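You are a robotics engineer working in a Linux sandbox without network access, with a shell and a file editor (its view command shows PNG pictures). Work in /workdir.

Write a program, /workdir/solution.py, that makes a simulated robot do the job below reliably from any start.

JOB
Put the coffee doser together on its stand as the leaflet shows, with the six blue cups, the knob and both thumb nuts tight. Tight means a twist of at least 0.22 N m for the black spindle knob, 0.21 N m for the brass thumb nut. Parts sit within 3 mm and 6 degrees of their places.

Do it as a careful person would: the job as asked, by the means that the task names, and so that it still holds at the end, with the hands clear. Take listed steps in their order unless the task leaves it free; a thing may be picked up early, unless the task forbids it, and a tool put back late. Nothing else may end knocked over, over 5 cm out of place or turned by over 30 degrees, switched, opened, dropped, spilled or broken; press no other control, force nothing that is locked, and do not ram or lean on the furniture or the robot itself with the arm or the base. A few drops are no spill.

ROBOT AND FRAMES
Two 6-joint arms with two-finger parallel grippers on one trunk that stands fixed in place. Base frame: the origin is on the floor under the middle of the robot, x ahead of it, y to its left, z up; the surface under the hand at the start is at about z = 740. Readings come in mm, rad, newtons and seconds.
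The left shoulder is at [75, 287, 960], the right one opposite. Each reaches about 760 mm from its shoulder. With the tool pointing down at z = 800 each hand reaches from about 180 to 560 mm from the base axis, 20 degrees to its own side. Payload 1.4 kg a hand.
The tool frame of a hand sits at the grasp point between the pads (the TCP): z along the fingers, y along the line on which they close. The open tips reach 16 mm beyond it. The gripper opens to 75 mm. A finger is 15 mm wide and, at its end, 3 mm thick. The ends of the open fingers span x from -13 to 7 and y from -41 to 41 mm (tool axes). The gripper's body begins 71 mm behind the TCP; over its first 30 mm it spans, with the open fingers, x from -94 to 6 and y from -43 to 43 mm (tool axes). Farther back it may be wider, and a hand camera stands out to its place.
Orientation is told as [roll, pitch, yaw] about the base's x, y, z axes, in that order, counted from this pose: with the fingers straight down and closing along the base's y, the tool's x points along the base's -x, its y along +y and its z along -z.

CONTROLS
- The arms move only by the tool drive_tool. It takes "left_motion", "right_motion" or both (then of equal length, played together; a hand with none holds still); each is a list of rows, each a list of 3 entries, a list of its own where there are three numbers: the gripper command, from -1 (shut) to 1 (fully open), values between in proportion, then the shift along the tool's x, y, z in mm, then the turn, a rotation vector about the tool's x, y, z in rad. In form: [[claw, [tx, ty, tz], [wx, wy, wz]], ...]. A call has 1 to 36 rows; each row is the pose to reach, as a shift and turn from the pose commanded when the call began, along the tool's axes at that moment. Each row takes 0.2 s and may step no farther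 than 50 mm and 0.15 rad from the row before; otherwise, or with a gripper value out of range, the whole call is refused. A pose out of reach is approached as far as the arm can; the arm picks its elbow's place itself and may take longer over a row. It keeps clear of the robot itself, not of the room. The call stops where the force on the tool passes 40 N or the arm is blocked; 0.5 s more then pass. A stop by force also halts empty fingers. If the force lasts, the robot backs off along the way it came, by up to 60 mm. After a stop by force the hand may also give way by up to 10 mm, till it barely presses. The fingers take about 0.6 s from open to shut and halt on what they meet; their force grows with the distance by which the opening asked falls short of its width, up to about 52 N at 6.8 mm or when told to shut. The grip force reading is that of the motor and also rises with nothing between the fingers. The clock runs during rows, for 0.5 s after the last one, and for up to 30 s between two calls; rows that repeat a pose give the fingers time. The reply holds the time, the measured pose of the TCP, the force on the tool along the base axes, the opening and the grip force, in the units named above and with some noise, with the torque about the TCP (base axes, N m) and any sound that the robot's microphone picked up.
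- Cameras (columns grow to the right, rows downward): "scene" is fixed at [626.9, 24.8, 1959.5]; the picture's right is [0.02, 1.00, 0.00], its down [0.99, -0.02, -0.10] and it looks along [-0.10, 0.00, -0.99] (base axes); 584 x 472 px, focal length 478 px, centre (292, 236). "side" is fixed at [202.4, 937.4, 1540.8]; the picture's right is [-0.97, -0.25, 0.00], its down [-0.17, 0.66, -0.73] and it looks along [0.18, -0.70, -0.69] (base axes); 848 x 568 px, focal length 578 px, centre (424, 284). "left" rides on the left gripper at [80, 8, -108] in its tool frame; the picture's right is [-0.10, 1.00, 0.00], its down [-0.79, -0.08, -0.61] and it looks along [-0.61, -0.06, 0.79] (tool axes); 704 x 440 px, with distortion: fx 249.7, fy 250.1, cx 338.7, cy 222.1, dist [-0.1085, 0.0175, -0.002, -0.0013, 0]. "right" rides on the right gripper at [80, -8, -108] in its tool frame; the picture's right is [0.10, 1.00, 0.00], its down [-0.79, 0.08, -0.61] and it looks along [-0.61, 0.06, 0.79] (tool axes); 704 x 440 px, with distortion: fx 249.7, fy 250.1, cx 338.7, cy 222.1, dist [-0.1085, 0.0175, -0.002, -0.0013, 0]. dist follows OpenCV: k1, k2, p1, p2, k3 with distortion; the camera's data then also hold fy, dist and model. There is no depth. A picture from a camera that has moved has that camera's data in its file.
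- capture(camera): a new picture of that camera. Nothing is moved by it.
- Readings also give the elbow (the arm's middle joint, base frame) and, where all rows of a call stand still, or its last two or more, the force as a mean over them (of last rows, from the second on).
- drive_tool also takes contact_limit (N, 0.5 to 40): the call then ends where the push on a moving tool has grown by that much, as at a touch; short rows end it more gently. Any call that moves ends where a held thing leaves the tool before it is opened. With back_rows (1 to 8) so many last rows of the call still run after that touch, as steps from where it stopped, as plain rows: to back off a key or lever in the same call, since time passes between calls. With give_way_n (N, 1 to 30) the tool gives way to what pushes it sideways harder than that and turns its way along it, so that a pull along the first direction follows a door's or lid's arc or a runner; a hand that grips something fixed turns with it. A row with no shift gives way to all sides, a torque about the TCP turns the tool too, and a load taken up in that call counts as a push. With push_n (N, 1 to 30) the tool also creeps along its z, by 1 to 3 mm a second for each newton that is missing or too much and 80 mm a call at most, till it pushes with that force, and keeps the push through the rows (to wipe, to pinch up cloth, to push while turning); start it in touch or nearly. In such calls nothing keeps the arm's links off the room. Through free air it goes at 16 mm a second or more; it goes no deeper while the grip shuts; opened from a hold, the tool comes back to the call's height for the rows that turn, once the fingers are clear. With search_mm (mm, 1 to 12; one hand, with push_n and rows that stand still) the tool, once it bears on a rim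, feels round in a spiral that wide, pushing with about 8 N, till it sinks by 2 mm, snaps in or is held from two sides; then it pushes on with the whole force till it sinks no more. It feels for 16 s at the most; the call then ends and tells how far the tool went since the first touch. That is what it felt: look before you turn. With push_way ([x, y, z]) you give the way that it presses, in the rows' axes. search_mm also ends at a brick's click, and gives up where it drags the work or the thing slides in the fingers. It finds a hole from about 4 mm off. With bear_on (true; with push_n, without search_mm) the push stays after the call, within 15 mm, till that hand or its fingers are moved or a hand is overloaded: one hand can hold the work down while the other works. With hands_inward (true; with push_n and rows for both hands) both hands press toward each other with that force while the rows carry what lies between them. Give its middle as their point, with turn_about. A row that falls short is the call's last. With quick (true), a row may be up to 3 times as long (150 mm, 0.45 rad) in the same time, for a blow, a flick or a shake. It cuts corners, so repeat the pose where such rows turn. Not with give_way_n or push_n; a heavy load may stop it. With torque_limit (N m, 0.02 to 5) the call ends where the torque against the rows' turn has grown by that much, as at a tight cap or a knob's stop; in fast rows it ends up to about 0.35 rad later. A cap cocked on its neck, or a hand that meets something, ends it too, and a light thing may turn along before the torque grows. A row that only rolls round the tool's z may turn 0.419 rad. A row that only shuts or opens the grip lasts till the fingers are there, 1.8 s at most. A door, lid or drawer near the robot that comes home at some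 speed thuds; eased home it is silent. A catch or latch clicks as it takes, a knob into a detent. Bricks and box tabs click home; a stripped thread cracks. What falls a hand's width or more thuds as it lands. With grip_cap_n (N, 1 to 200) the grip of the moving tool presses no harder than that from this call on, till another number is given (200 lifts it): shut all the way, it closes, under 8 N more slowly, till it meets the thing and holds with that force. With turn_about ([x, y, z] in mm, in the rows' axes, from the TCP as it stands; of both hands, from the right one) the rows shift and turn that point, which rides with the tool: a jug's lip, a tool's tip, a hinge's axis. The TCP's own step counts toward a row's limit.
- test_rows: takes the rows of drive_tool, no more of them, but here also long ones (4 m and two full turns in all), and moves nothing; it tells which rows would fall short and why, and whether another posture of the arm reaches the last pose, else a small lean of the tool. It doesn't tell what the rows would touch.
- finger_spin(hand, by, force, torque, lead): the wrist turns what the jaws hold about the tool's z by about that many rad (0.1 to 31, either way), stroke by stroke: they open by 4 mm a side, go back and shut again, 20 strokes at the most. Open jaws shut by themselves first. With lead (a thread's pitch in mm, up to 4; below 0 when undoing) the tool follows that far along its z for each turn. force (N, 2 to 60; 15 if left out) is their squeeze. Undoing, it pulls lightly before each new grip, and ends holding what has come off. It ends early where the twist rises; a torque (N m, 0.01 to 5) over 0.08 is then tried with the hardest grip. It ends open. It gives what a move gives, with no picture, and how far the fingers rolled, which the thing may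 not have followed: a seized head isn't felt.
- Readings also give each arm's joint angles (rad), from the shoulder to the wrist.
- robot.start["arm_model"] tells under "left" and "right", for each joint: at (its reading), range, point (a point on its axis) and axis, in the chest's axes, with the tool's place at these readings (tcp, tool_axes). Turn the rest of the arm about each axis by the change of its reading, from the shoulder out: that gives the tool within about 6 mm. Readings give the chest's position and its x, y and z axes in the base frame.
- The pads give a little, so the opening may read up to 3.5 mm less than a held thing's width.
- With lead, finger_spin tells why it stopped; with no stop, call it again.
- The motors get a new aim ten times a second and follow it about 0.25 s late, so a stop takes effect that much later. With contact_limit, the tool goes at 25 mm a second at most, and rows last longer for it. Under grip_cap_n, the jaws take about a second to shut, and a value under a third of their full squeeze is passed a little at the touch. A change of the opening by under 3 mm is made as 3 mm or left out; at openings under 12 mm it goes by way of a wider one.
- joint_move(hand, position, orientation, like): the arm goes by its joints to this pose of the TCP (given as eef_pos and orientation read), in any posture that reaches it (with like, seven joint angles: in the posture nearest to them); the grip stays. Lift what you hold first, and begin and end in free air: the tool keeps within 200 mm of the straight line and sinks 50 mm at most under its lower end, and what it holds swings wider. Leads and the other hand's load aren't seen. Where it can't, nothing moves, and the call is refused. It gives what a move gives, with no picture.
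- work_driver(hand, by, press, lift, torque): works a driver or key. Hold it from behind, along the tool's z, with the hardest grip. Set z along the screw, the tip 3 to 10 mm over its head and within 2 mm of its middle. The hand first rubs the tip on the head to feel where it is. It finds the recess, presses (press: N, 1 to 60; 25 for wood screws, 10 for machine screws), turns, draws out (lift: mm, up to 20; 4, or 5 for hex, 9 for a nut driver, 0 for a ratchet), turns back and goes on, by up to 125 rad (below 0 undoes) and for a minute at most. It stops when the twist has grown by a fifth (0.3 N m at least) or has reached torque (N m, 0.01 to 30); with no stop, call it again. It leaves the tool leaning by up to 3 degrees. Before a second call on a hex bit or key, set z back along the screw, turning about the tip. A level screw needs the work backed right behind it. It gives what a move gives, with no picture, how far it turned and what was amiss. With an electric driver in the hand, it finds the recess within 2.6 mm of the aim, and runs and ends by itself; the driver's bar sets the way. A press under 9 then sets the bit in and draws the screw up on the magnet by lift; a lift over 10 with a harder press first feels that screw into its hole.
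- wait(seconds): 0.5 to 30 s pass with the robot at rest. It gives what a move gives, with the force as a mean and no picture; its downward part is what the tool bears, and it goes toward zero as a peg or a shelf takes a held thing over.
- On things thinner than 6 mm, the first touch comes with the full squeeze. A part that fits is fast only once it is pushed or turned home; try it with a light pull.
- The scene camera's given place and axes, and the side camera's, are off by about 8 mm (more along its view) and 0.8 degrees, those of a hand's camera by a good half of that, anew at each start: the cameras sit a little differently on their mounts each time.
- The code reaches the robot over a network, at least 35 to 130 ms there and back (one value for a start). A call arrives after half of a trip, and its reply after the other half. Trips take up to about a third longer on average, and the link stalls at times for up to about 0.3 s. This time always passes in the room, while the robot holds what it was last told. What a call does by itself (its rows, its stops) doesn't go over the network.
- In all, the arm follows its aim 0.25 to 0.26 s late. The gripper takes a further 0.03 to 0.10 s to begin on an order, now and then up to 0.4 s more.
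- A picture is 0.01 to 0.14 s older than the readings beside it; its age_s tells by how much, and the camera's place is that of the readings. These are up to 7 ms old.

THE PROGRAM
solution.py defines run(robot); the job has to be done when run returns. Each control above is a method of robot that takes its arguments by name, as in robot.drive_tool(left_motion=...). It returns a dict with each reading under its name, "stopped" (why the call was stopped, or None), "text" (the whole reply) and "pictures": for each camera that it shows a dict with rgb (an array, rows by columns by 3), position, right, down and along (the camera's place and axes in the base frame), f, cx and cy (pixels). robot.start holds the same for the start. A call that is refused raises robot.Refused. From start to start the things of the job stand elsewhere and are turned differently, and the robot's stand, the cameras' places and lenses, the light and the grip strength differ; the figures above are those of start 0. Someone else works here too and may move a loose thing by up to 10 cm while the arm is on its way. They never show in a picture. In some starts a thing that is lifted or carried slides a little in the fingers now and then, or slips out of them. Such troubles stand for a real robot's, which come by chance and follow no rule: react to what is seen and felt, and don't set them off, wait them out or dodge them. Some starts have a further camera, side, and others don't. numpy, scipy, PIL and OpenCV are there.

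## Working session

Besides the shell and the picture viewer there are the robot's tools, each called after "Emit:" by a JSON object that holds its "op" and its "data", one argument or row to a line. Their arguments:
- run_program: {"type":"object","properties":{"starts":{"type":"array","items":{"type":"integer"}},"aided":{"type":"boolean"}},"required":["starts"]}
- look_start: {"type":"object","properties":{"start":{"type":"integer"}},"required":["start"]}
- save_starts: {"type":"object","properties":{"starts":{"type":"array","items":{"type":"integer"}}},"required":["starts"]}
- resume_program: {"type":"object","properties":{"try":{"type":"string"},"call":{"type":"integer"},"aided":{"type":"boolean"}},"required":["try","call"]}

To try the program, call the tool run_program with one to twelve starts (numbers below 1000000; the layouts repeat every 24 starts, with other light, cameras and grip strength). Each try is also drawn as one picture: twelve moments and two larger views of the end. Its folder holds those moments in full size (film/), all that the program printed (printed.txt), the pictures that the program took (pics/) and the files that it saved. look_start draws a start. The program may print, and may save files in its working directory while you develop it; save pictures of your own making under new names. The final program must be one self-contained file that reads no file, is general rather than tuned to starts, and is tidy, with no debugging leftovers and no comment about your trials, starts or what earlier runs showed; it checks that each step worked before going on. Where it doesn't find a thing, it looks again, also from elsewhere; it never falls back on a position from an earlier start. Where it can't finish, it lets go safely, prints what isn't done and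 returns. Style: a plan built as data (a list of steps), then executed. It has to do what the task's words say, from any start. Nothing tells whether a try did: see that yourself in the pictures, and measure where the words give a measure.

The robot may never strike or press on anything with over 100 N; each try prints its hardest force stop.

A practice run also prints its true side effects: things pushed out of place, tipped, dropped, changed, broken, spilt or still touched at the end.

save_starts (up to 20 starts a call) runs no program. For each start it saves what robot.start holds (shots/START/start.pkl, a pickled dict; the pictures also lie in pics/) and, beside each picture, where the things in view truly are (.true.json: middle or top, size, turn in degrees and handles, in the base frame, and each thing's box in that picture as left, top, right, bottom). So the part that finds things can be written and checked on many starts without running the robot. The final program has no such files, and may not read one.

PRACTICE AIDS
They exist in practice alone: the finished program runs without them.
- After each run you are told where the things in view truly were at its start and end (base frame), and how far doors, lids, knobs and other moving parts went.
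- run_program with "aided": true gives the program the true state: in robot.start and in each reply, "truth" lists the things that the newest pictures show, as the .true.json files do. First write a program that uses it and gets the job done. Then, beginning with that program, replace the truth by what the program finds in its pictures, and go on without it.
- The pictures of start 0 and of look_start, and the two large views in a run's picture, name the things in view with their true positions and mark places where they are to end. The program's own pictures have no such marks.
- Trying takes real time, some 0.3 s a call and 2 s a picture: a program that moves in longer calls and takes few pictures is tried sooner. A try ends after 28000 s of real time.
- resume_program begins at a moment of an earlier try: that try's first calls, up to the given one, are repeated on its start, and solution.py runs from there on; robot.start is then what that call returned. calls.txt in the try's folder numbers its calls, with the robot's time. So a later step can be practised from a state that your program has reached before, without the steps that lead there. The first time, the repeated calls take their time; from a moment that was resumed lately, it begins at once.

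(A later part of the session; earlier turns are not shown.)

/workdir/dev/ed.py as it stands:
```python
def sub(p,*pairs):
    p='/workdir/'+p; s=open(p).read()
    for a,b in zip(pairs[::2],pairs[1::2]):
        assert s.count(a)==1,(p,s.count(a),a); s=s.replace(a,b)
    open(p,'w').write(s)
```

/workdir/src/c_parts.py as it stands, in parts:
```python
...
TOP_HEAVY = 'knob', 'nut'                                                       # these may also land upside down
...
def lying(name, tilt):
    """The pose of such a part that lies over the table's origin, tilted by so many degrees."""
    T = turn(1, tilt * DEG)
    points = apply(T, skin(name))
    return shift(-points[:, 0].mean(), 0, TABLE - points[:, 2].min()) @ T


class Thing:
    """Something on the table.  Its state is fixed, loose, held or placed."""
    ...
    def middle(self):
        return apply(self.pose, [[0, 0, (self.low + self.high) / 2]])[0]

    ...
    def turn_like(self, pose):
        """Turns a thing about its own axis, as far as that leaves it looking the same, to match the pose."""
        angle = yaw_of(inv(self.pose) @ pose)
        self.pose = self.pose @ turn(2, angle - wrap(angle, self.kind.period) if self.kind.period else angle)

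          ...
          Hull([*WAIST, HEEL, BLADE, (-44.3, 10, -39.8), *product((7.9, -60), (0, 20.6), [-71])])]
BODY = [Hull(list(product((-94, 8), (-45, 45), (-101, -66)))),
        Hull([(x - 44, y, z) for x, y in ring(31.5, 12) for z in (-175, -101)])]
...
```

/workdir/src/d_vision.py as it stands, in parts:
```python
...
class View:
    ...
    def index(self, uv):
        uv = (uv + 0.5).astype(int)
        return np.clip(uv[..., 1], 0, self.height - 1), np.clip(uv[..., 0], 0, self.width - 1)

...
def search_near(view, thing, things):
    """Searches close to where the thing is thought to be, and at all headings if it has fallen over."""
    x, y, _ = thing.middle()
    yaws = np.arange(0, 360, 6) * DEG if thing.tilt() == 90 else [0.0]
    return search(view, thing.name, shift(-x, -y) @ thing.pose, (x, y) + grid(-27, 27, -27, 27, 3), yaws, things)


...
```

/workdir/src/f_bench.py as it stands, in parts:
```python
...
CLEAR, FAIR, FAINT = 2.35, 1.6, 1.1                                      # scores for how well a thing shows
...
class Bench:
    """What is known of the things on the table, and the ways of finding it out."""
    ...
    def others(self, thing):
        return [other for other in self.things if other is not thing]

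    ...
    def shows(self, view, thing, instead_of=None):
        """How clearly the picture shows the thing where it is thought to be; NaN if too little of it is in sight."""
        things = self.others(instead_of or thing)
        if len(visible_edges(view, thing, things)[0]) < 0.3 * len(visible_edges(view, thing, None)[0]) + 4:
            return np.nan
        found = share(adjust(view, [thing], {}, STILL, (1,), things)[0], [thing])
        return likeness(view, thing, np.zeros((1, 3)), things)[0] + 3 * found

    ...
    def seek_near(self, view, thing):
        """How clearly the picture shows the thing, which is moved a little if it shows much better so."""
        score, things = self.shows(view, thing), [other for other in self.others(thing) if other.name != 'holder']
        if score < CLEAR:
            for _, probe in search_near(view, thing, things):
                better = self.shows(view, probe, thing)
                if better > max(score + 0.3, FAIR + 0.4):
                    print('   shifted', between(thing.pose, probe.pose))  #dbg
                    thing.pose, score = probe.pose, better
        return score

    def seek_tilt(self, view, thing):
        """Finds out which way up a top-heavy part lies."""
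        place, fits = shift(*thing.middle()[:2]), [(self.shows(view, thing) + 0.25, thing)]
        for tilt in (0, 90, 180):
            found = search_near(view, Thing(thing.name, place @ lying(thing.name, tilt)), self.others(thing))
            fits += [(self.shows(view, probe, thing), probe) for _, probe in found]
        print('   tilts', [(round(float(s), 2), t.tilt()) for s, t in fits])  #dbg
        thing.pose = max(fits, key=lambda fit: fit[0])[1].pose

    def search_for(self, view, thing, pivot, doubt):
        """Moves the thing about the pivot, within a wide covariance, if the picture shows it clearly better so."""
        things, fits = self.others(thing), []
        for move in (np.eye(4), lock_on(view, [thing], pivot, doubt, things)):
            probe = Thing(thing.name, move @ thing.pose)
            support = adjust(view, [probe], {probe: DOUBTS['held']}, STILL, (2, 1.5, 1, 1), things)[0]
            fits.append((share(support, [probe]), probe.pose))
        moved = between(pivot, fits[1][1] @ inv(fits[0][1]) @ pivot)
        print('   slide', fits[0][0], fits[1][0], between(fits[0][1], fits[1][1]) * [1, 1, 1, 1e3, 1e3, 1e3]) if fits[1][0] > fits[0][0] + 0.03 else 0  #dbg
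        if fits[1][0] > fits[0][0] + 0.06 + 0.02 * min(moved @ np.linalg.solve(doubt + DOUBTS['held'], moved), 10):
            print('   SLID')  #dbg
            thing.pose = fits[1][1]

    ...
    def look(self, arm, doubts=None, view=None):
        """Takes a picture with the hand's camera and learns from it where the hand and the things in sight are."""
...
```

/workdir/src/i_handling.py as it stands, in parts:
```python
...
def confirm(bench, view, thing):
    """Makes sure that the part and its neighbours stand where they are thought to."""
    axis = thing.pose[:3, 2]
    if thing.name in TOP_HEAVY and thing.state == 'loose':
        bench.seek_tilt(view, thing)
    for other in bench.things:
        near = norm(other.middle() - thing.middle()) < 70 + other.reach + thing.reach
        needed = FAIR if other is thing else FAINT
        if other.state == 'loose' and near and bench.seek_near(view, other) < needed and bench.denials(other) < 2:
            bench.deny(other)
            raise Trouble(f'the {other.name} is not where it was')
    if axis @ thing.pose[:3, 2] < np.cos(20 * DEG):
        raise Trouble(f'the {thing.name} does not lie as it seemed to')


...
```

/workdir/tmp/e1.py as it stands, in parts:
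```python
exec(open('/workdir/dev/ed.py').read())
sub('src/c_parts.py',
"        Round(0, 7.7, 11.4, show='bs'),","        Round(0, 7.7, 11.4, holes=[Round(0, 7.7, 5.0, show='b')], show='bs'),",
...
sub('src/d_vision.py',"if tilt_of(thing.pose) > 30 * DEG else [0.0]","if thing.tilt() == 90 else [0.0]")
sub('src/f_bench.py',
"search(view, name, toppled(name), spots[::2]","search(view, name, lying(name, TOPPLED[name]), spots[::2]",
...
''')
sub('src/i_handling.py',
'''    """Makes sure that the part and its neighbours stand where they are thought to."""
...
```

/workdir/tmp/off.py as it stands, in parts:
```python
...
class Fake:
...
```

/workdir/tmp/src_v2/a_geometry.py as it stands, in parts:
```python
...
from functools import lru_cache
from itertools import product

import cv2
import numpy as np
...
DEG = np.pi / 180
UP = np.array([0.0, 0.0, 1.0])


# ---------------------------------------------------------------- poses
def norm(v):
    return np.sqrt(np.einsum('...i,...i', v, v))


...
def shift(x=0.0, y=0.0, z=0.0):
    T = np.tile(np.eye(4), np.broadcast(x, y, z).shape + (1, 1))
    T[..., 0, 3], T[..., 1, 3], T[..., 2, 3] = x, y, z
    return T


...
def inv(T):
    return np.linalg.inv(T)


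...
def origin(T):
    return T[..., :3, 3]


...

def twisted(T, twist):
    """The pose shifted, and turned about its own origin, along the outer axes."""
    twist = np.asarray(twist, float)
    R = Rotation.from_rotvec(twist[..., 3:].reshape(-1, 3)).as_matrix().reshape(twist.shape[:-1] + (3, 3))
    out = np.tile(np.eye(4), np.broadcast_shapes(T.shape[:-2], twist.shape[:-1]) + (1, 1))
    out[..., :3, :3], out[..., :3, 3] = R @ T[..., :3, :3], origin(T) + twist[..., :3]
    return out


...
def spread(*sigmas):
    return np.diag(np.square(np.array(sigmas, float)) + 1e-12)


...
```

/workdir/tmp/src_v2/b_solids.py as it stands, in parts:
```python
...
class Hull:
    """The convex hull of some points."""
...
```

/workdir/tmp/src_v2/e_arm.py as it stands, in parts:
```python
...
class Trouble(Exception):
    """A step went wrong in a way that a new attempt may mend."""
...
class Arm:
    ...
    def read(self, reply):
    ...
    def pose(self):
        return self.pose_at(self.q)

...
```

View /workdir/tmp/a.png

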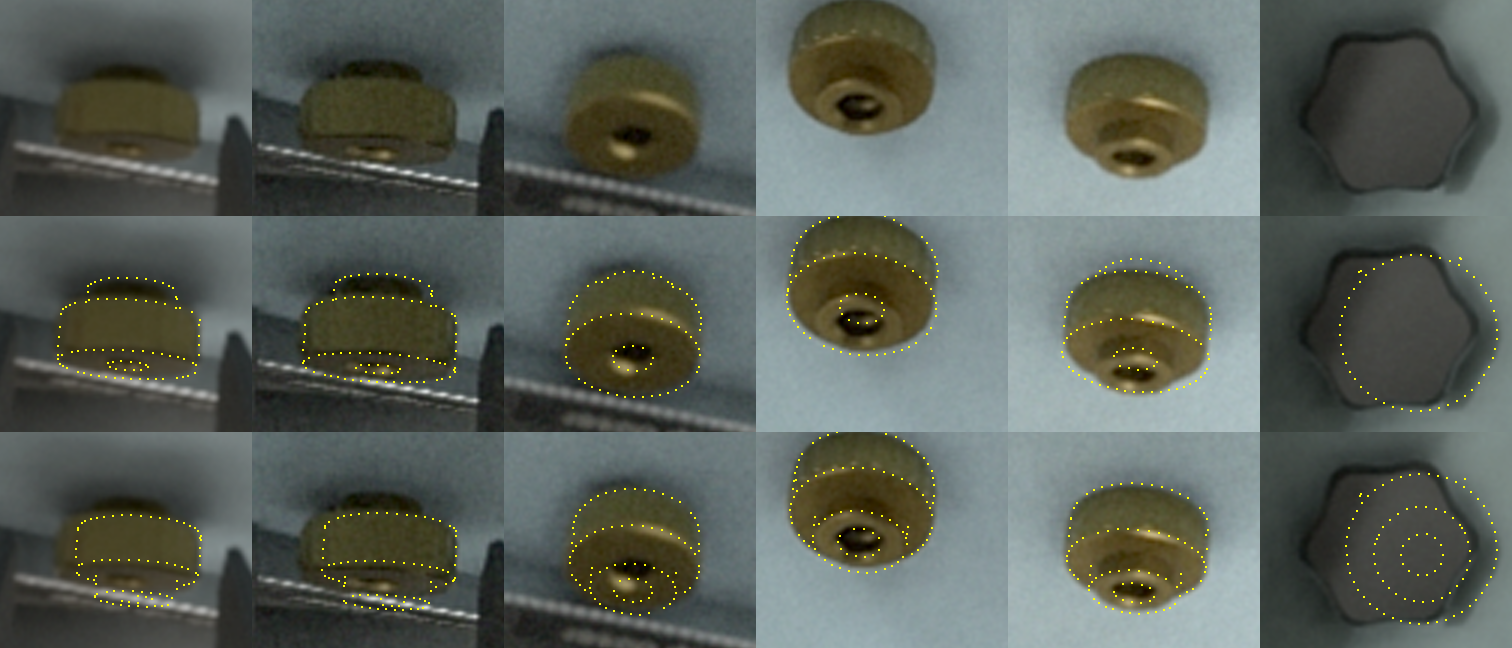

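```bash
cd /workdir; cat > tmp/e2.py <<'E'
exec(open('/workdir/dev/ed.py').read())
s=open('/workdir/src/f_bench.py').read()
a=s.index("    def seek_tilt("); b=s.index("    def search_for(")
s=s[:a]+'''    def seek_tilt(self, views, thing):
        """Moves a top-heavy part if the pictures show it another way up: upright, on its rim or upside down."""
        place, fits = shift(*thing.middle()[:2]), [(FAIR, thing)]
        for tilt in (0, 90, 180):
            guess = Thing(thing.name, place @ lying(thing.name, tilt))
            found = [(np.fmax(self.shows(view, probe, thing), FAINT), probe)
                     for view in views for _, probe in search_near(view, guess, self.others(thing))]
            if found:
                fits.append((np.mean([score for score, _ in found]) - 0.4 * (tilt == 90), max(found, key=first)[1]))
        print('   tilts', [(round(float(s), 2), t.tilt()) for s, t in fits[1:]])  #dbg
        best = max(fits, key=first)[1]
        if not same_way_up(best.pose, thing.pose):
            thing.pose = best.pose

'''+s[b:]
open('/workdir/src/f_bench.py','w').write(s)
sub('src/f_bench.py',"        if score < CLEAR:\n            for _, probe in search_near","        if score < CLEAR or thing.tilt() == 90:\n            for _, probe in search_near")
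sub('src/a_geometry.py','''def twisted(T, twist):''','''def same_way_up(A, B):
    return A[:3, 2] @ B[:3, 2] > np.cos(20 * DEG)


def twisted(T, twist):''',
"from itertools import product\n","from itertools import product\nfrom operator import itemgetter\n",
"UP = np.array([0.0, 0.0, 1.0])\n","UP = np.array([0.0, 0.0, 1.0])\nfirst = itemgetter(0)\n")
sub('src/i_handling.py',
'''    axis = thing.pose[:3, 2]
    if thing.name in TOP_HEAVY and thing.state == 'loose':
        bench.seek_tilt(view, thing)
''','',
'''    if axis @ thing.pose[:3, 2] < np.cos(20 * DEG):
        raise Trouble(f'the {thing.name} does not lie as it seemed to')
''','')
E
python3 tmp/e2.py; grep -n "first" src/*.py | cut -c1-140; grep -n "def reach_for" -A20 src/i_handling.py; grep -n "key=lambda" src/*.py | cut -c1-170
```

```text
src/a_geometry.py:20:first = itemgetter(0)
src/d_vision.py:289:    """The best places for such a thing among the spots on the table, as (score, thing), best first.
src/d_vision.py:321:    """Those (score, thing) that overlap neither a known thing nor a better one, best first."""
src/f_bench.py:171:                fits.append((np.mean([score for score, _ in found]) - 0.4 * (tilt == 90), max(found, key=first)[1]))
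src/f_bench.py:173:        best = max(fits, key=first)[1]
src/i_handling.py:80:    """Carries the held part to just above the level, `mouth` mm over its goal, where it first meets something."""
src/j_screwing.py:11:    """The arm, the hold and the first and last yaw for long and easy strokes."""
src/j_screwing.py:18:            lean, first = np.unravel_index(total.argmin(), total.shape)
src/j_screwing.py:20:            strokes.append((total.min(), arm, hold, YAWS[first], YAWS[first] - steps * YAWS[1]))
src/j_screwing.py:33:        self.arm, self.hold, self.first, self.last = best_stroke(bench, thing, seat)
src/j_screwing.py:40:        middle = (self.first + self.last) / 2
src/j_screwing.py:57:        path = self.swing(self.first, self.last, 0.06 if self.height < 1.3 else 0.1, lead * (self.first - self.last))
src/j_screwing.py:66:        self.height = max(self.height - lead * (self.first - self.yaw()), 0)
src/j_screwing.py:70:        self.arm.drive(self.swing(self.yaw(), self.first, 0.1), self.grip.width + self.grip.room + 2, rest=1)
src/j_screwing.py:76:        for yaw in np.arange(self.first, self.last, -2.5 * DEG)[1:25]:
src/j_screwing.py:80:            print('   twist', arm.reply[arm.hand + '_moment'][2], '%.2f yaw %.1f' % (wound, (self.yaw() - self.first) /
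src/j_screwing.py:88:        reach_for(self.bench, self.thing, self.arm, turn(2, self.first) @ self.hold)
src/j_screwing.py:89:        for count in range(1, int(12 * 2 * np.pi / (self.first - self.last))):
src/k_plan.py:22:# place: where the part is to end, in the stand's frame.  mouth: how far over that it first meets something.
40:def reach_for(bench, thing, arm, hold):
41-    """Brings the open fingers round the part."""
42-    grip, before = GRIPS[thing.name], thing.pose
43-    arm.opening = min(grip.width + grip.room + 16, OPEN)
44-    travel(bench, arm, within_reach(arm, over(thing, hold, 30)))
45-    confirm(bench, bench.look(arm), thing)
46-    thing.turn_like(before)
47-    above = within_reach(arm, over(thing, hold, 4), TAUT)
48-    path = [*arm.line(above, 12), *arm.line(raised(thing.pose @ hold, 1.5), 7, above)]
49-    arm.drive(path, grip.width + grip.room + 4)
50-    bench.look(arm, {thing: spread(1, 1, 0, 0, 0, 0.02)} if thing.state == 'loose' else None)
51-    thing.turn_like(before)
52-    arm.settle(thing.pose @ hold, apply(inv(hold), [(0, 0, grip.tip)])[0], 1.0, 3)
53-    print('   settle', between(arm.pose(), thing.pose @ hold) * [1, 1, 1, 1e3, 1e3, 1e3])  #dbg
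54-
55-
56-def take_hold(bench, thing, arm, hold):
57-    grip = GRIPS[thing.name]
58-    reach_for(bench, thing, arm, hold)
59-    arm.set_fingers(0.0)
60-    print('   gap', arm.gap, arm.reply[arm.hand + '_grasp_force'])  #dbg
src/d_vision.py:303:    for _, spot, yaw in sorted(found, key=lambda f: -f[0]):
src/d_vision.py:323:    for score, probe in sorted(found, key=lambda f: -f[0]):
src/g_planner.py:77:    return min(paths, key=lambda p: p[0])[1]
src/g_planner.py:99:    lack, path = max(routes, key=lambda r: r[0])
src/i_handling.py:203:        part, grasps, at_goal = min(at_start, key=lambda part: least(at_start[part])), [], {}
src/i_raking.py:18:    cost, spot = min(havens, key=lambda haven: haven[0], default=(np.inf, None))
src/i_raking.py:68:    arm = min(bench.arms, key=lambda arm: norm(shoulder(arm.side) - part.middle()))
src/j_screwing.py:21:    cost, *stroke = min(strokes, key=lambda stroke: stroke[0])
src/j_screwing.py:111:    thing = min(bench.all(step.part, 'placed'), key=lambda thing: norm(thing.middle() - origin(seat)))
```

```bash
cd /workdir; cat > tmp/e3.py <<'E'
exec(open('/workdir/dev/ed.py').read())
sub('src/a_geometry.py',"from operator import itemgetter\n","","first = itemgetter(0)\n","")
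sub('src/f_bench.py',
"""                fits.append((np.mean([score for score, _ in found]) - 0.4 * (tilt == 90), max(found, key=first)[1]))
""","""                scores, probes = zip(*found)
                fits.append((np.mean(scores) - 0.4 * (tilt == 90), probes[np.argmax(scores)]))
""","max(fits, key=first)[1]","max(fits, key=lambda fit: fit[0])[1]")
sub('src/i_handling.py',
'''def reach_for(bench, thing, arm, hold):''','''def keep_hold(thing, before):
    """Makes sure that the hold that was chosen for the part's pose before a look still serves."""
    if not same_way_up(thing.pose, before):
        raise Trouble(f'the {thing.name} does not lie as it seemed to')
    thing.turn_like(before)


def reach_for(bench, thing, arm, hold):''',
'''    confirm(bench, bench.look(arm), thing)
    thing.turn_like(before)
''','''    from_above = bench.look(arm)
    confirm(bench, from_above, thing)
    keep_hold(thing, before)
''',
'''    bench.look(arm, {thing: spread(1, 1, 0, 0, 0, 0.02)} if thing.state == 'loose' else None)
    thing.turn_like(before)
''','''    from_close = bench.look(arm, {thing: spread(1, 1, 0, 0, 0, 0.02)} if thing.state == 'loose' else None)
    if thing.state == 'loose' and thing.name in TOP_HEAVY:
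        bench.seek_tilt([from_above, from_close], thing)
    keep_hold(thing, before)
''')
sub('src/c_parts.py',"BODY = [Hull(list(product((-94, 8), (-45, 45), (-101, -66)))),","BODY = [Hull([*product((-94, 8), (-45, 45), (-101, -66)), (-101, -45, -59), (-101, 45, -59)]),")
E
python3 tmp/e3.py; cat > tmp/p10.py <<'E'
exec(open('/workdir/tmp/off.py').read())
import warnings,io,contextlib; warnings.simplefilter('ignore')
for run in sys.argv[1:]:
    b=Bench(Fake()); last=None
    for v,th in views(run):
        b.things=th; tcp=origin(v.pose@inv(v.mount))
        for t in th:
            d=norm(t.middle()-tcp)
            if t.name in TOP_HEAVY and t.state=='loose' and d<30 and not any(o.state=='held' for o in th) and last is not None:
                o=io.StringIO(); t0=time.time(); before=t.pose; tl=t.tilt()
                with contextlib.redirect_stdout(o): b.seek_tilt([last,v],t)
                sc=dict((k,s) for s,k in eval(o.getvalue().split('tilts')[1]))
                print(run,v.n,t.name,tl,'%.2f'%(sc.get(tl,0)-max([s for k,s in sc.items() if k!=tl],default=0)),sc,'CHANGED' if t.pose is not before else '','%.0fs'%(time.time()-t0),flush=True)
        last=v
E
R=$(ls runs/0{28,36,38,40,41,46}*/looks.pkl | sed 's/runs.//;s/.looks.*//')
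(OMP_NUM_THREADS=1 timeout 570 python3 tmp/p10.py 048_start600 048_start605 $(echo "$R" | tac | awk 'NR%2') > tmp/o1.txt 2>&1 & OMP_NUM_THREADS=1 timeout 570 python3 tmp/p10.py $(echo "$R" | tac | awk 'NR%2==0') > tmp/o2.txt 2>&1; wait); grep ^048 tmp/o1.txt; cat tmp/o1.txt tmp/o2.txt | wc -l; cat tmp/o1.txt tmp/o2.txt | sort -k5 -g | head -10
```

```text
048_start600 45 nut 0 1.52 {0: 3.93, 90: 1.53, 180: 2.41}  2s
048_start600 66 nut 90 1.17 {0: 2.28, 90: 3.45, 180: 2.09}  1s
048_start600 89 knob 0 1.49 {0: 3.67, 90: 1.93, 180: 2.18}  3s
048_start600 120 knob 0 1.72 {0: 3.73, 90: 2.01, 180: 1.87}  3s
048_start600 140 knob 90 0.83 {0: 2.34, 90: 3.17, 180: 1.88}  3s
048_start600 175 knob 180 1.22 {0: 2.5, 90: 1.41, 180: 3.72}  3s
048_start600 195 knob 90 1.30 {0: 2.19, 90: 3.49, 180: 1.71}  3s
048_start600 216 nut 0 1.37 {0: 4.47, 90: 2.36, 180: 3.1}  2s
048_start600 245 nut 180 1.32 {0: 2.55, 90: 1.41, 180: 3.87}  2s
048_start600 264 nut 90 1.39 {0: 1.8, 90: 3.35, 180: 1.96}  2s
048_start605 46 nut 0 1.58 {0: 4.01, 90: 2.18, 180: 2.43}  3s
048_start605 66 nut 90 1.32 {0: 2.15, 90: 3.56, 180: 2.24}  2s
048_start605 89 knob 0 1.34 {0: 3.47, 90: 2.13, 180: 2.11}  4s
048_start605 113 knob 90 1.69 {0: 1.91, 90: 3.6, 180: 1.76}  3s
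048_start605 146 knob 180 1.81 {0: 2.14, 90: 1.9, 180: 3.95}  4s
048_start605 166 knob 90 1.19 {0: 2.2, 90: 3.39, 180: 1.79}  3s
048_start605 194 nut 0 1.59 {0: 4.62, 90: 2.09, 180: 3.03}  2s
048_start605 225 nut 180 1.01 {0: 2.71, 90: 1.4, 180: 3.72}  2s
048_start605 244 nut 90 1.44 {0: 1.9, 90: 3.67, 180: 2.23}  2s
157
028_start195 320 knob 0 0.13 {0: 2.78, 90: 2.65, 180: 1.68}  4s
040_start243 321 knob 0 0.31 {0: 2.98, 90: 2.67, 180: 1.79}  4s
046_start522 743 nut 0 0.47 {0: 3.38, 90: 1.76, 180: 2.91}  2s
040_start241 325 knob 0 0.55 {0: 3.41, 90: 2.86, 180: 2.13}  3s
028_start194 341 knob 0 0.59 {0: 3.29, 90: 2.7, 180: 2.07}  3s
036_start217 349 knob 0 0.59 {0: 3.35, 90: 2.76, 180: 2.19}  3s
038_start232 331 knob 0 0.59 {0: 2.93, 90: 2.34, 180: 1.96}  4s
046_start450 820 nut 0 0.59 {0: 3.08, 90: 1.4, 180: 2.49}  3s
040_start217 340 knob 0 0.60 {0: 3.41, 90: 2.81, 180: 2.11}  4s
038_start217 394 knob 0 0.63 {0: 3.42, 90: 2.79, 180: 2.14}  3s
```

```bash
cd /workdir; ls src tmp | head -100; wc -l src/*; grep -n "0\.4" src/f_bench.py
```

```text
src:
a_geometry.py
b_solids.py
c_parts.py
d_vision.py
e_arm.py
f_bench.py
g_planner.py
h_skills.py
i_handling.py
i_raking.py
j_screwing.py
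k_plan.py

tmp:
H.txt
M0.pkl
a.png
a1.py
b.png
b1.py
b2.py
b3.py
b4.py
b5.py
ba.pkl
ba2.pkl
ba3.pkl
c.png
c1.py
c2.py
c3.py
c3a.txt
c3b.txt
c4.py
c5.py
c6.py
common.py
d1.py
d10.py
d2.py
d3.py
d4.py
d5.py
d6.py
d7.py
d8.py
d9.py
e.py
e1.py
e11a.py
e2.py
e3.py
e4.py
e5.py
e6.py
e7.py
e8.py
e9.py
e_tight.py
ed1.py
f1.py
f2.py
final.py
final_v1.py
final_v2.py
full.py
g1.py
g2.py
g3.py
g4.py
h1.py
h2.py
h2a.txt
h3.py
h4.py
h5.py
h6.py
k.py
k1.py
k2.py
k3.py
k4.py
l1.py
l2.py
l3.py
l405.txt
l407.txt
l411.txt
lay.py
layouts.pkl
m.png
m.py
m1.py
m2.png
m2.py
m3.py
m4.py
m5.py
o1.txt
   161 src/a_geometry.py
   144 src/b_solids.py
   150 src/c_parts.py
   347 src/d_vision.py
   234 src/e_arm.py
   247 src/f_bench.py
   258 src/g_planner.py
    80 src/h_skills.py
   264 src/i_handling.py
    81 src/i_raking.py
   113 src/j_screwing.py
    90 src/k_plan.py
  2169 total
10:DOUBTS = {'loose': spread(3, 3, 0, 0, 0, 0.04), 'placed': spread(0.4, 0.4, 0.3, 0.003, 0.003, 0.02),
158:                if better > max(score + 0.3, FAIR + 0.4):
172:                fits.append((np.mean(scores) - 0.4 * (tilt == 90), probes[np.argmax(scores)]))
239:        seen = [thing for thing in fit.poses if share(fit.support, [thing]) > (0.3 if thing.name == 'hopper' else 0.4)]
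```

```bash
cd /workdir; cat src/f_bench.py
```

```text
# ---------------------------------------------------------------- looking at the bench

WORK_AREA = (150, 860, -620, 690)
SURE = {'stand': 1.2, 'leaflet': 1.0, 'holder': 1.75, 'hopper': 1.5}     # scores from which these count as seen
SURE_BY_HAND = {'hopper': 2.15, 'nut': 2.65}
HEADINGS = {'leaflet': np.arange(-12, 13, 3), 'stand': np.arange(-8, 9, 4), 'bridge': np.arange(0, 180, 6)}
CLEAR, FAIR, FAINT = 2.35, 1.6, 1.1                                      # scores for how well a thing shows
DOUBTS = {'loose': spread(3, 3, 0, 0, 0, 0.04), 'placed': spread(0.4, 0.4, 0.3, 0.003, 0.003, 0.02),
          'held': spread(0.8, 0.8, 0.8, 0.015, 0.015, 0.02)}
SLIDE = spread(5, 0.5, 5, 0.01, 0.1, 0.01)
ASTRAY = spread(10, 10, 10, 0.035, 0.035, 0.02)
Fit = namedtuple('Fit', 'quality camera poses support information')


class Bench:
    """What is known of the things on the table, and the ways of finding it out."""

    def __init__(self, robot):
        self.robot, self.things, self.table_colours = robot, [Thing('trunk', np.eye(4))], {}
        self.arms = [Arm(robot, hand) for hand in SIDE]
        self.denied = []

    def all(self, name, state=None):
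        return [thing for thing in self.things if thing.name == name and state in (None, thing.state)]

    def one(self, name):
        return self.all(name)[0]

    def others(self, thing):
        return [other for other in self.things if other is not thing]

    def denials(self, thing):
        """How often a hand has failed to find such a thing at that place."""
        return sum(other.name == thing.name and norm(other.middle() - thing.middle()) < max(20, thing.size / 2)
                   for other in self.denied)

    def deny(self, thing):
        self.denied.append(thing)
        self.things.remove(thing)

    def picture(self, camera):
        view = View(self.robot.capture(camera=camera)['pictures'][camera])
        if camera not in self.table_colours:
            self.table_colours[camera] = view.measure_table(self.things)
        view.table_colour = self.table_colours[camera]
        return view

    # ---- the scene camera

    def overview(self):
        """A picture of the scene, with the camera's pose fitted to the known things."""
        view = self.picture('scene')
        known = [thing for thing in self.things if thing.name in GRIPS or thing.name == 'stand']
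        adjust(view, known, {}, spread(4, 4, 4, 0.004, 0.004, 0.004), (2, 1.5, 1, 1))
        return view

    def standing(self, view, name, spots, things, count):
        rest, yaws = shift(z=TABLE) @ turn(0, 90 * DEG * (name == 'leaflet')), HEADINGS.get(name, np.zeros(1)) * DEG
        if name != 'hopper':
            return search(view, name, rest, spots, yaws, things, count)
        found = search(view, name, rest, spots, yaws, things, 3)
        hints = found + search(view, 'holder', rest, spots, yaws, things, 3)
        return found + [self.hopper_in_holder(view, origin(hint.pose), things) for _, hint in hints]

    def fallen(self, view, name, spots, things, count):
        rough = search(view, name, lying(name, TOPPLED[name]), spots[::2], np.arange(0, 360, 20) * DEG, things, count)
        return [pair for _, guess in rough for pair in search_near(view, guess, things)]

    def candidates(self, way, views, name, count):
        """Where the pictures may show such things, standing or fallen, besides the known ones: (score, thing)."""
        things, found = [thing for thing in self.things if (name, thing.name) != ('hopper', 'holder')], []
        spots = grid(*WORK_AREA, 7 if name in ('bridge', 'leaflet') else 4)
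        for view in views:
            if view.mount is None:
                found += way(view, name, spots, things, count)
            else:
                near = spots[norm(spots - origin(view.pose)[:2]) < 650]
                found += [(self.shown_by(views, thing), thing) for _, thing in way(view, name, near, things, count)]
        found = [(score - 0.3 * (self.denials(thing) + (way == self.fallen)), thing) for score, thing in found]
        return apart(found, things)

    def find(self, views, name, count):
        """Up to so many new such things, from one picture of the scene or from several of a hand's camera."""
        found = self.candidates(self.standing, views, name, count)
        if name in TOPPLED and sum(score > CLEAR for score, _ in found) < count:
            found = apart(found + self.candidates(self.fallen, views, name, count), [])
        needed = SURE.get(name, 1.8) if views[0].mount is None else SURE_BY_HAND.get(name, 2.4)
        print('   find', name, [(round(float(s), 2), origin(t.pose).round(1).tolist(), round(tilt_of(t.pose) / DEG)) for s, t in found[:count]])  #dbg
        return [thing for score, thing in found[:count] if score > needed]

    def hopper_in_holder(self, view, place, things):
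        """The hopper and the holder under it show only dimly, so they are scored together."""
        hopper = Thing('hopper', shift(*place[:2], TABLE + 6))
        score = polish(view, hopper, things, False)
        holder = Thing('holder', shift(*origin(hopper.pose)[:2], TABLE))
        return score + min(polish(view, holder, things, False), 1.4) - 0.8, hopper

    def missing(self):
        """How many things of each kind have yet to be found."""
        counts = {name: kind.count - len(self.all(name)) for name, kind in KINDS.items()}
        return {name: count for name, count in counts.items() if count > 0}

    def take_stock(self, views):
        for name, count in self.missing().items():
            if views[0].mount is None or name not in ('leaflet', 'holder'):
                self.things += self.find(views, name, count)

    def gone(self, view):
        """The loose things that have left their places, of those that the arms don't hide from the scene camera."""
        eye, links, gone = origin(view.pose), np.vstack([arm.skeleton() for arm in self.arms]), []
        for thing in self.things:
            in_sight = norm(np.cross(unit(thing.middle() - eye), links - eye)).min() > 60 + thing.size
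            if thing.state == 'loose' and in_sight:
                probe = Thing(thing.name, thing.pose)
                score = polish(view, probe, self.others(thing), False)
                if score < 0.6 * thing.score - 0.1 or norm(probe.middle() - thing.middle()) > 8:
                    print('   gone', thing.name, origin(thing.pose), round(score, 2), origin(probe.pose))  #dbg
                    gone.append(thing)
                else:
                    thing.score = score
        return gone

    def survey(self):
        """Forgets the things that are gone, and looks for them anew."""
        view = self.overview()
        for thing in self.gone(view):
            self.things.remove(thing)
        self.take_stock([view])
        self.gone(view)         # notes how well each thing shows

    # ---- the hands' cameras

    def hand_view(self, arm):
        view = self.picture(arm.hand)
        view.mount, view.gap, view.pose = arm.mount, arm.gap, arm.pose() @ arm.mount
        return view

    def shows(self, view, thing, instead_of=None):
        """How clearly the picture shows the thing where it is thought to be; NaN if too little of it is in sight."""
        things = self.others(instead_of or thing)
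        if len(visible_edges(view, thing, things)[0]) < 0.3 * len(visible_edges(view, thing, None)[0]) + 4:
            return np.nan
        found = share(adjust(view, [thing], {}, STILL, (1,), things)[0], [thing])
        return likeness(view, thing, np.zeros((1, 3)), things)[0] + 3 * found

    def shown_by(self, views, thing):
        """How clearly the pictures show the thing on the whole; a single one has to show it the better."""
        return np.nanmean([FAINT] + [self.shows(view, thing) for view in views])

    def seek_near(self, view, thing):
        """How clearly the picture shows the thing, which is moved a little if it shows much better so."""
        score, things = self.shows(view, thing), [other for other in self.others(thing) if other.name != 'holder']
        if score < CLEAR or thing.tilt() == 90:
            for _, probe in search_near(view, thing, things):
                better = self.shows(view, probe, thing)
                if better > max(score + 0.3, FAIR + 0.4):
                    print('   shifted', between(thing.pose, probe.pose))  #dbg
                    thing.pose, score = probe.pose, better
        return score

    def seek_tilt(self, views, thing):
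        """Moves a top-heavy part if the pictures show it another way up: upright, on its rim or upside down."""
        place, fits = shift(*thing.middle()[:2]), [(FAIR, thing)]
        for tilt in (0, 90, 180):
            guess = Thing(thing.name, place @ lying(thing.name, tilt))
            found = [(np.fmax(self.shows(view, probe, thing), FAINT), probe)
                     for view in views for _, probe in search_near(view, guess, self.others(thing))]
            if found:
                scores, probes = zip(*found)
                fits.append((np.mean(scores) - 0.4 * (tilt == 90), probes[np.argmax(scores)]))
        print('   tilts', [(round(float(s), 2), t.tilt()) for s, t in fits[1:]])  #dbg
        best = max(fits, key=lambda fit: fit[0])[1]
        if not same_way_up(best.pose, thing.pose):
            thing.pose = best.pose

    def search_for(self, view, thing, pivot, doubt):
        """Moves the thing about the pivot, within a wide covariance, if the picture shows it clearly better so."""
        things, fits = self.others(thing), []
        for move in (np.eye(4), lock_on(view, [thing], pivot, doubt, things)):
            probe = Thing(thing.name, move @ thing.pose)
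            support = adjust(view, [probe], {probe: DOUBTS['held']}, STILL, (2, 1.5, 1, 1), things)[0]
            fits.append((share(support, [probe]), probe.pose))
        moved = between(pivot, fits[1][1] @ inv(fits[0][1]) @ pivot)
        print('   slide', fits[0][0], fits[1][0], between(fits[0][1], fits[1][1]) * [1, 1, 1, 1e3, 1e3, 1e3]) if fits[1][0] > fits[0][0] + 0.03 else 0  #dbg
        if fits[1][0] > fits[0][0] + 0.06 + 0.02 * min(moved @ np.linalg.solve(doubt + DOUBTS['held'], moved), 10):
            print('   SLID')  #dbg
            thing.pose = fits[1][1]

    def follow_slide(self, arm, view):
        """Finds the held thing anew if it has slid between the pads."""
        tool = view.pose @ inv(arm.mount)
        axes = np.kron(np.eye(2), tool[:3, :3])
        arm.held.pose = tool @ inv(arm.hold)
        self.search_for(view, arm.held, tool, axes @ SLIDE @ axes.T)
        arm.hold = inv(arm.held.pose) @ tool

    def fit_view(self, arm, view, doubts, doubt):
        """Fits the camera and the things near it to the picture, and leaves all as it was."""
        camera = view.pose
        near = [thing for thing in self.things if thing.name not in ('leaflet', 'trunk', 'holder')
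                and norm(thing.middle() - origin(camera)) < 330 + 2 * thing.size]
        doubts = {**{thing: DOUBTS[thing.state] for thing in near if thing.state in DOUBTS}, **doubts}
        before = {thing: thing.pose for thing in near}
        if doubt[3:, 3:].trace() > 0.02 ** 2:
            view.pose = inv(lock_on(view, [thing for thing in near if thing is not arm.held], camera, doubt)) @ camera
        if arm.held:
            arm.held.pose = view.pose @ inv(arm.mount) @ inv(arm.hold)
        support, information = adjust(view, near, doubts, doubt, others=[t for t in self.things if t not in near])
        firm = [thing for thing in near if thing.state in ('fixed', 'placed') and thing in support]
        quality = share(support, firm) if sum(len(support[thing]) for thing in firm) > 80 else None
        fit = Fit(quality, view.pose, {thing: thing.pose for thing in support}, support, information)
        view.pose = camera
        for thing in near:
            thing.pose = before[thing]
        return fit

    def look(self, arm, doubts=None, view=None):
        """Takes a picture with the hand's camera and learns from it where the hand and the things in sight are."""
        for patient in (True, False):
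            view, doubt = view or self.hand_view(arm), arm.camera_doubt()
            if arm.held:
                self.follow_slide(arm, view)
            fit = self.fit_view(arm, view, doubts or {}, doubt)
            if fit.quality is not None and fit.quality < 0.55:
                wide = self.fit_view(arm, view, doubts or {}, doubt + ASTRAY)
                print('   wide', fit.quality, wide.quality)  #dbg
                fit = wide if (wide.quality or 0) > fit.quality + 0.06 else fit
            surprise = between(view.pose, fit.camera)
            if not patient or surprise @ np.linalg.solve(doubt + ASTRAY / 16, surprise) < 16:
                break
            print('   surprise', surprise * [1, 1, 1, 1e3, 1e3, 1e3])  #dbg
            arm.rest(3.0)
            view = None
        predicted = view.pose  #dbg
        view.pose = fit.camera
        view.support = fit.support  #dbg
        seen = [thing for thing in fit.poses if share(fit.support, [thing]) > (0.3 if thing.name == 'hopper' else 0.4)]
        for thing in seen:
            thing.pose = fit.poses[thing]
        if arm.held in seen:
            arm.hold = inv(arm.held.pose) @ view.pose @ inv(arm.mount)
        if any(thing is not arm.held for thing in seen):
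            arm.learn(view.pose, fit.information)
        DEBUG.look(self, arm, view, predicted)  #dbg
        return view
```

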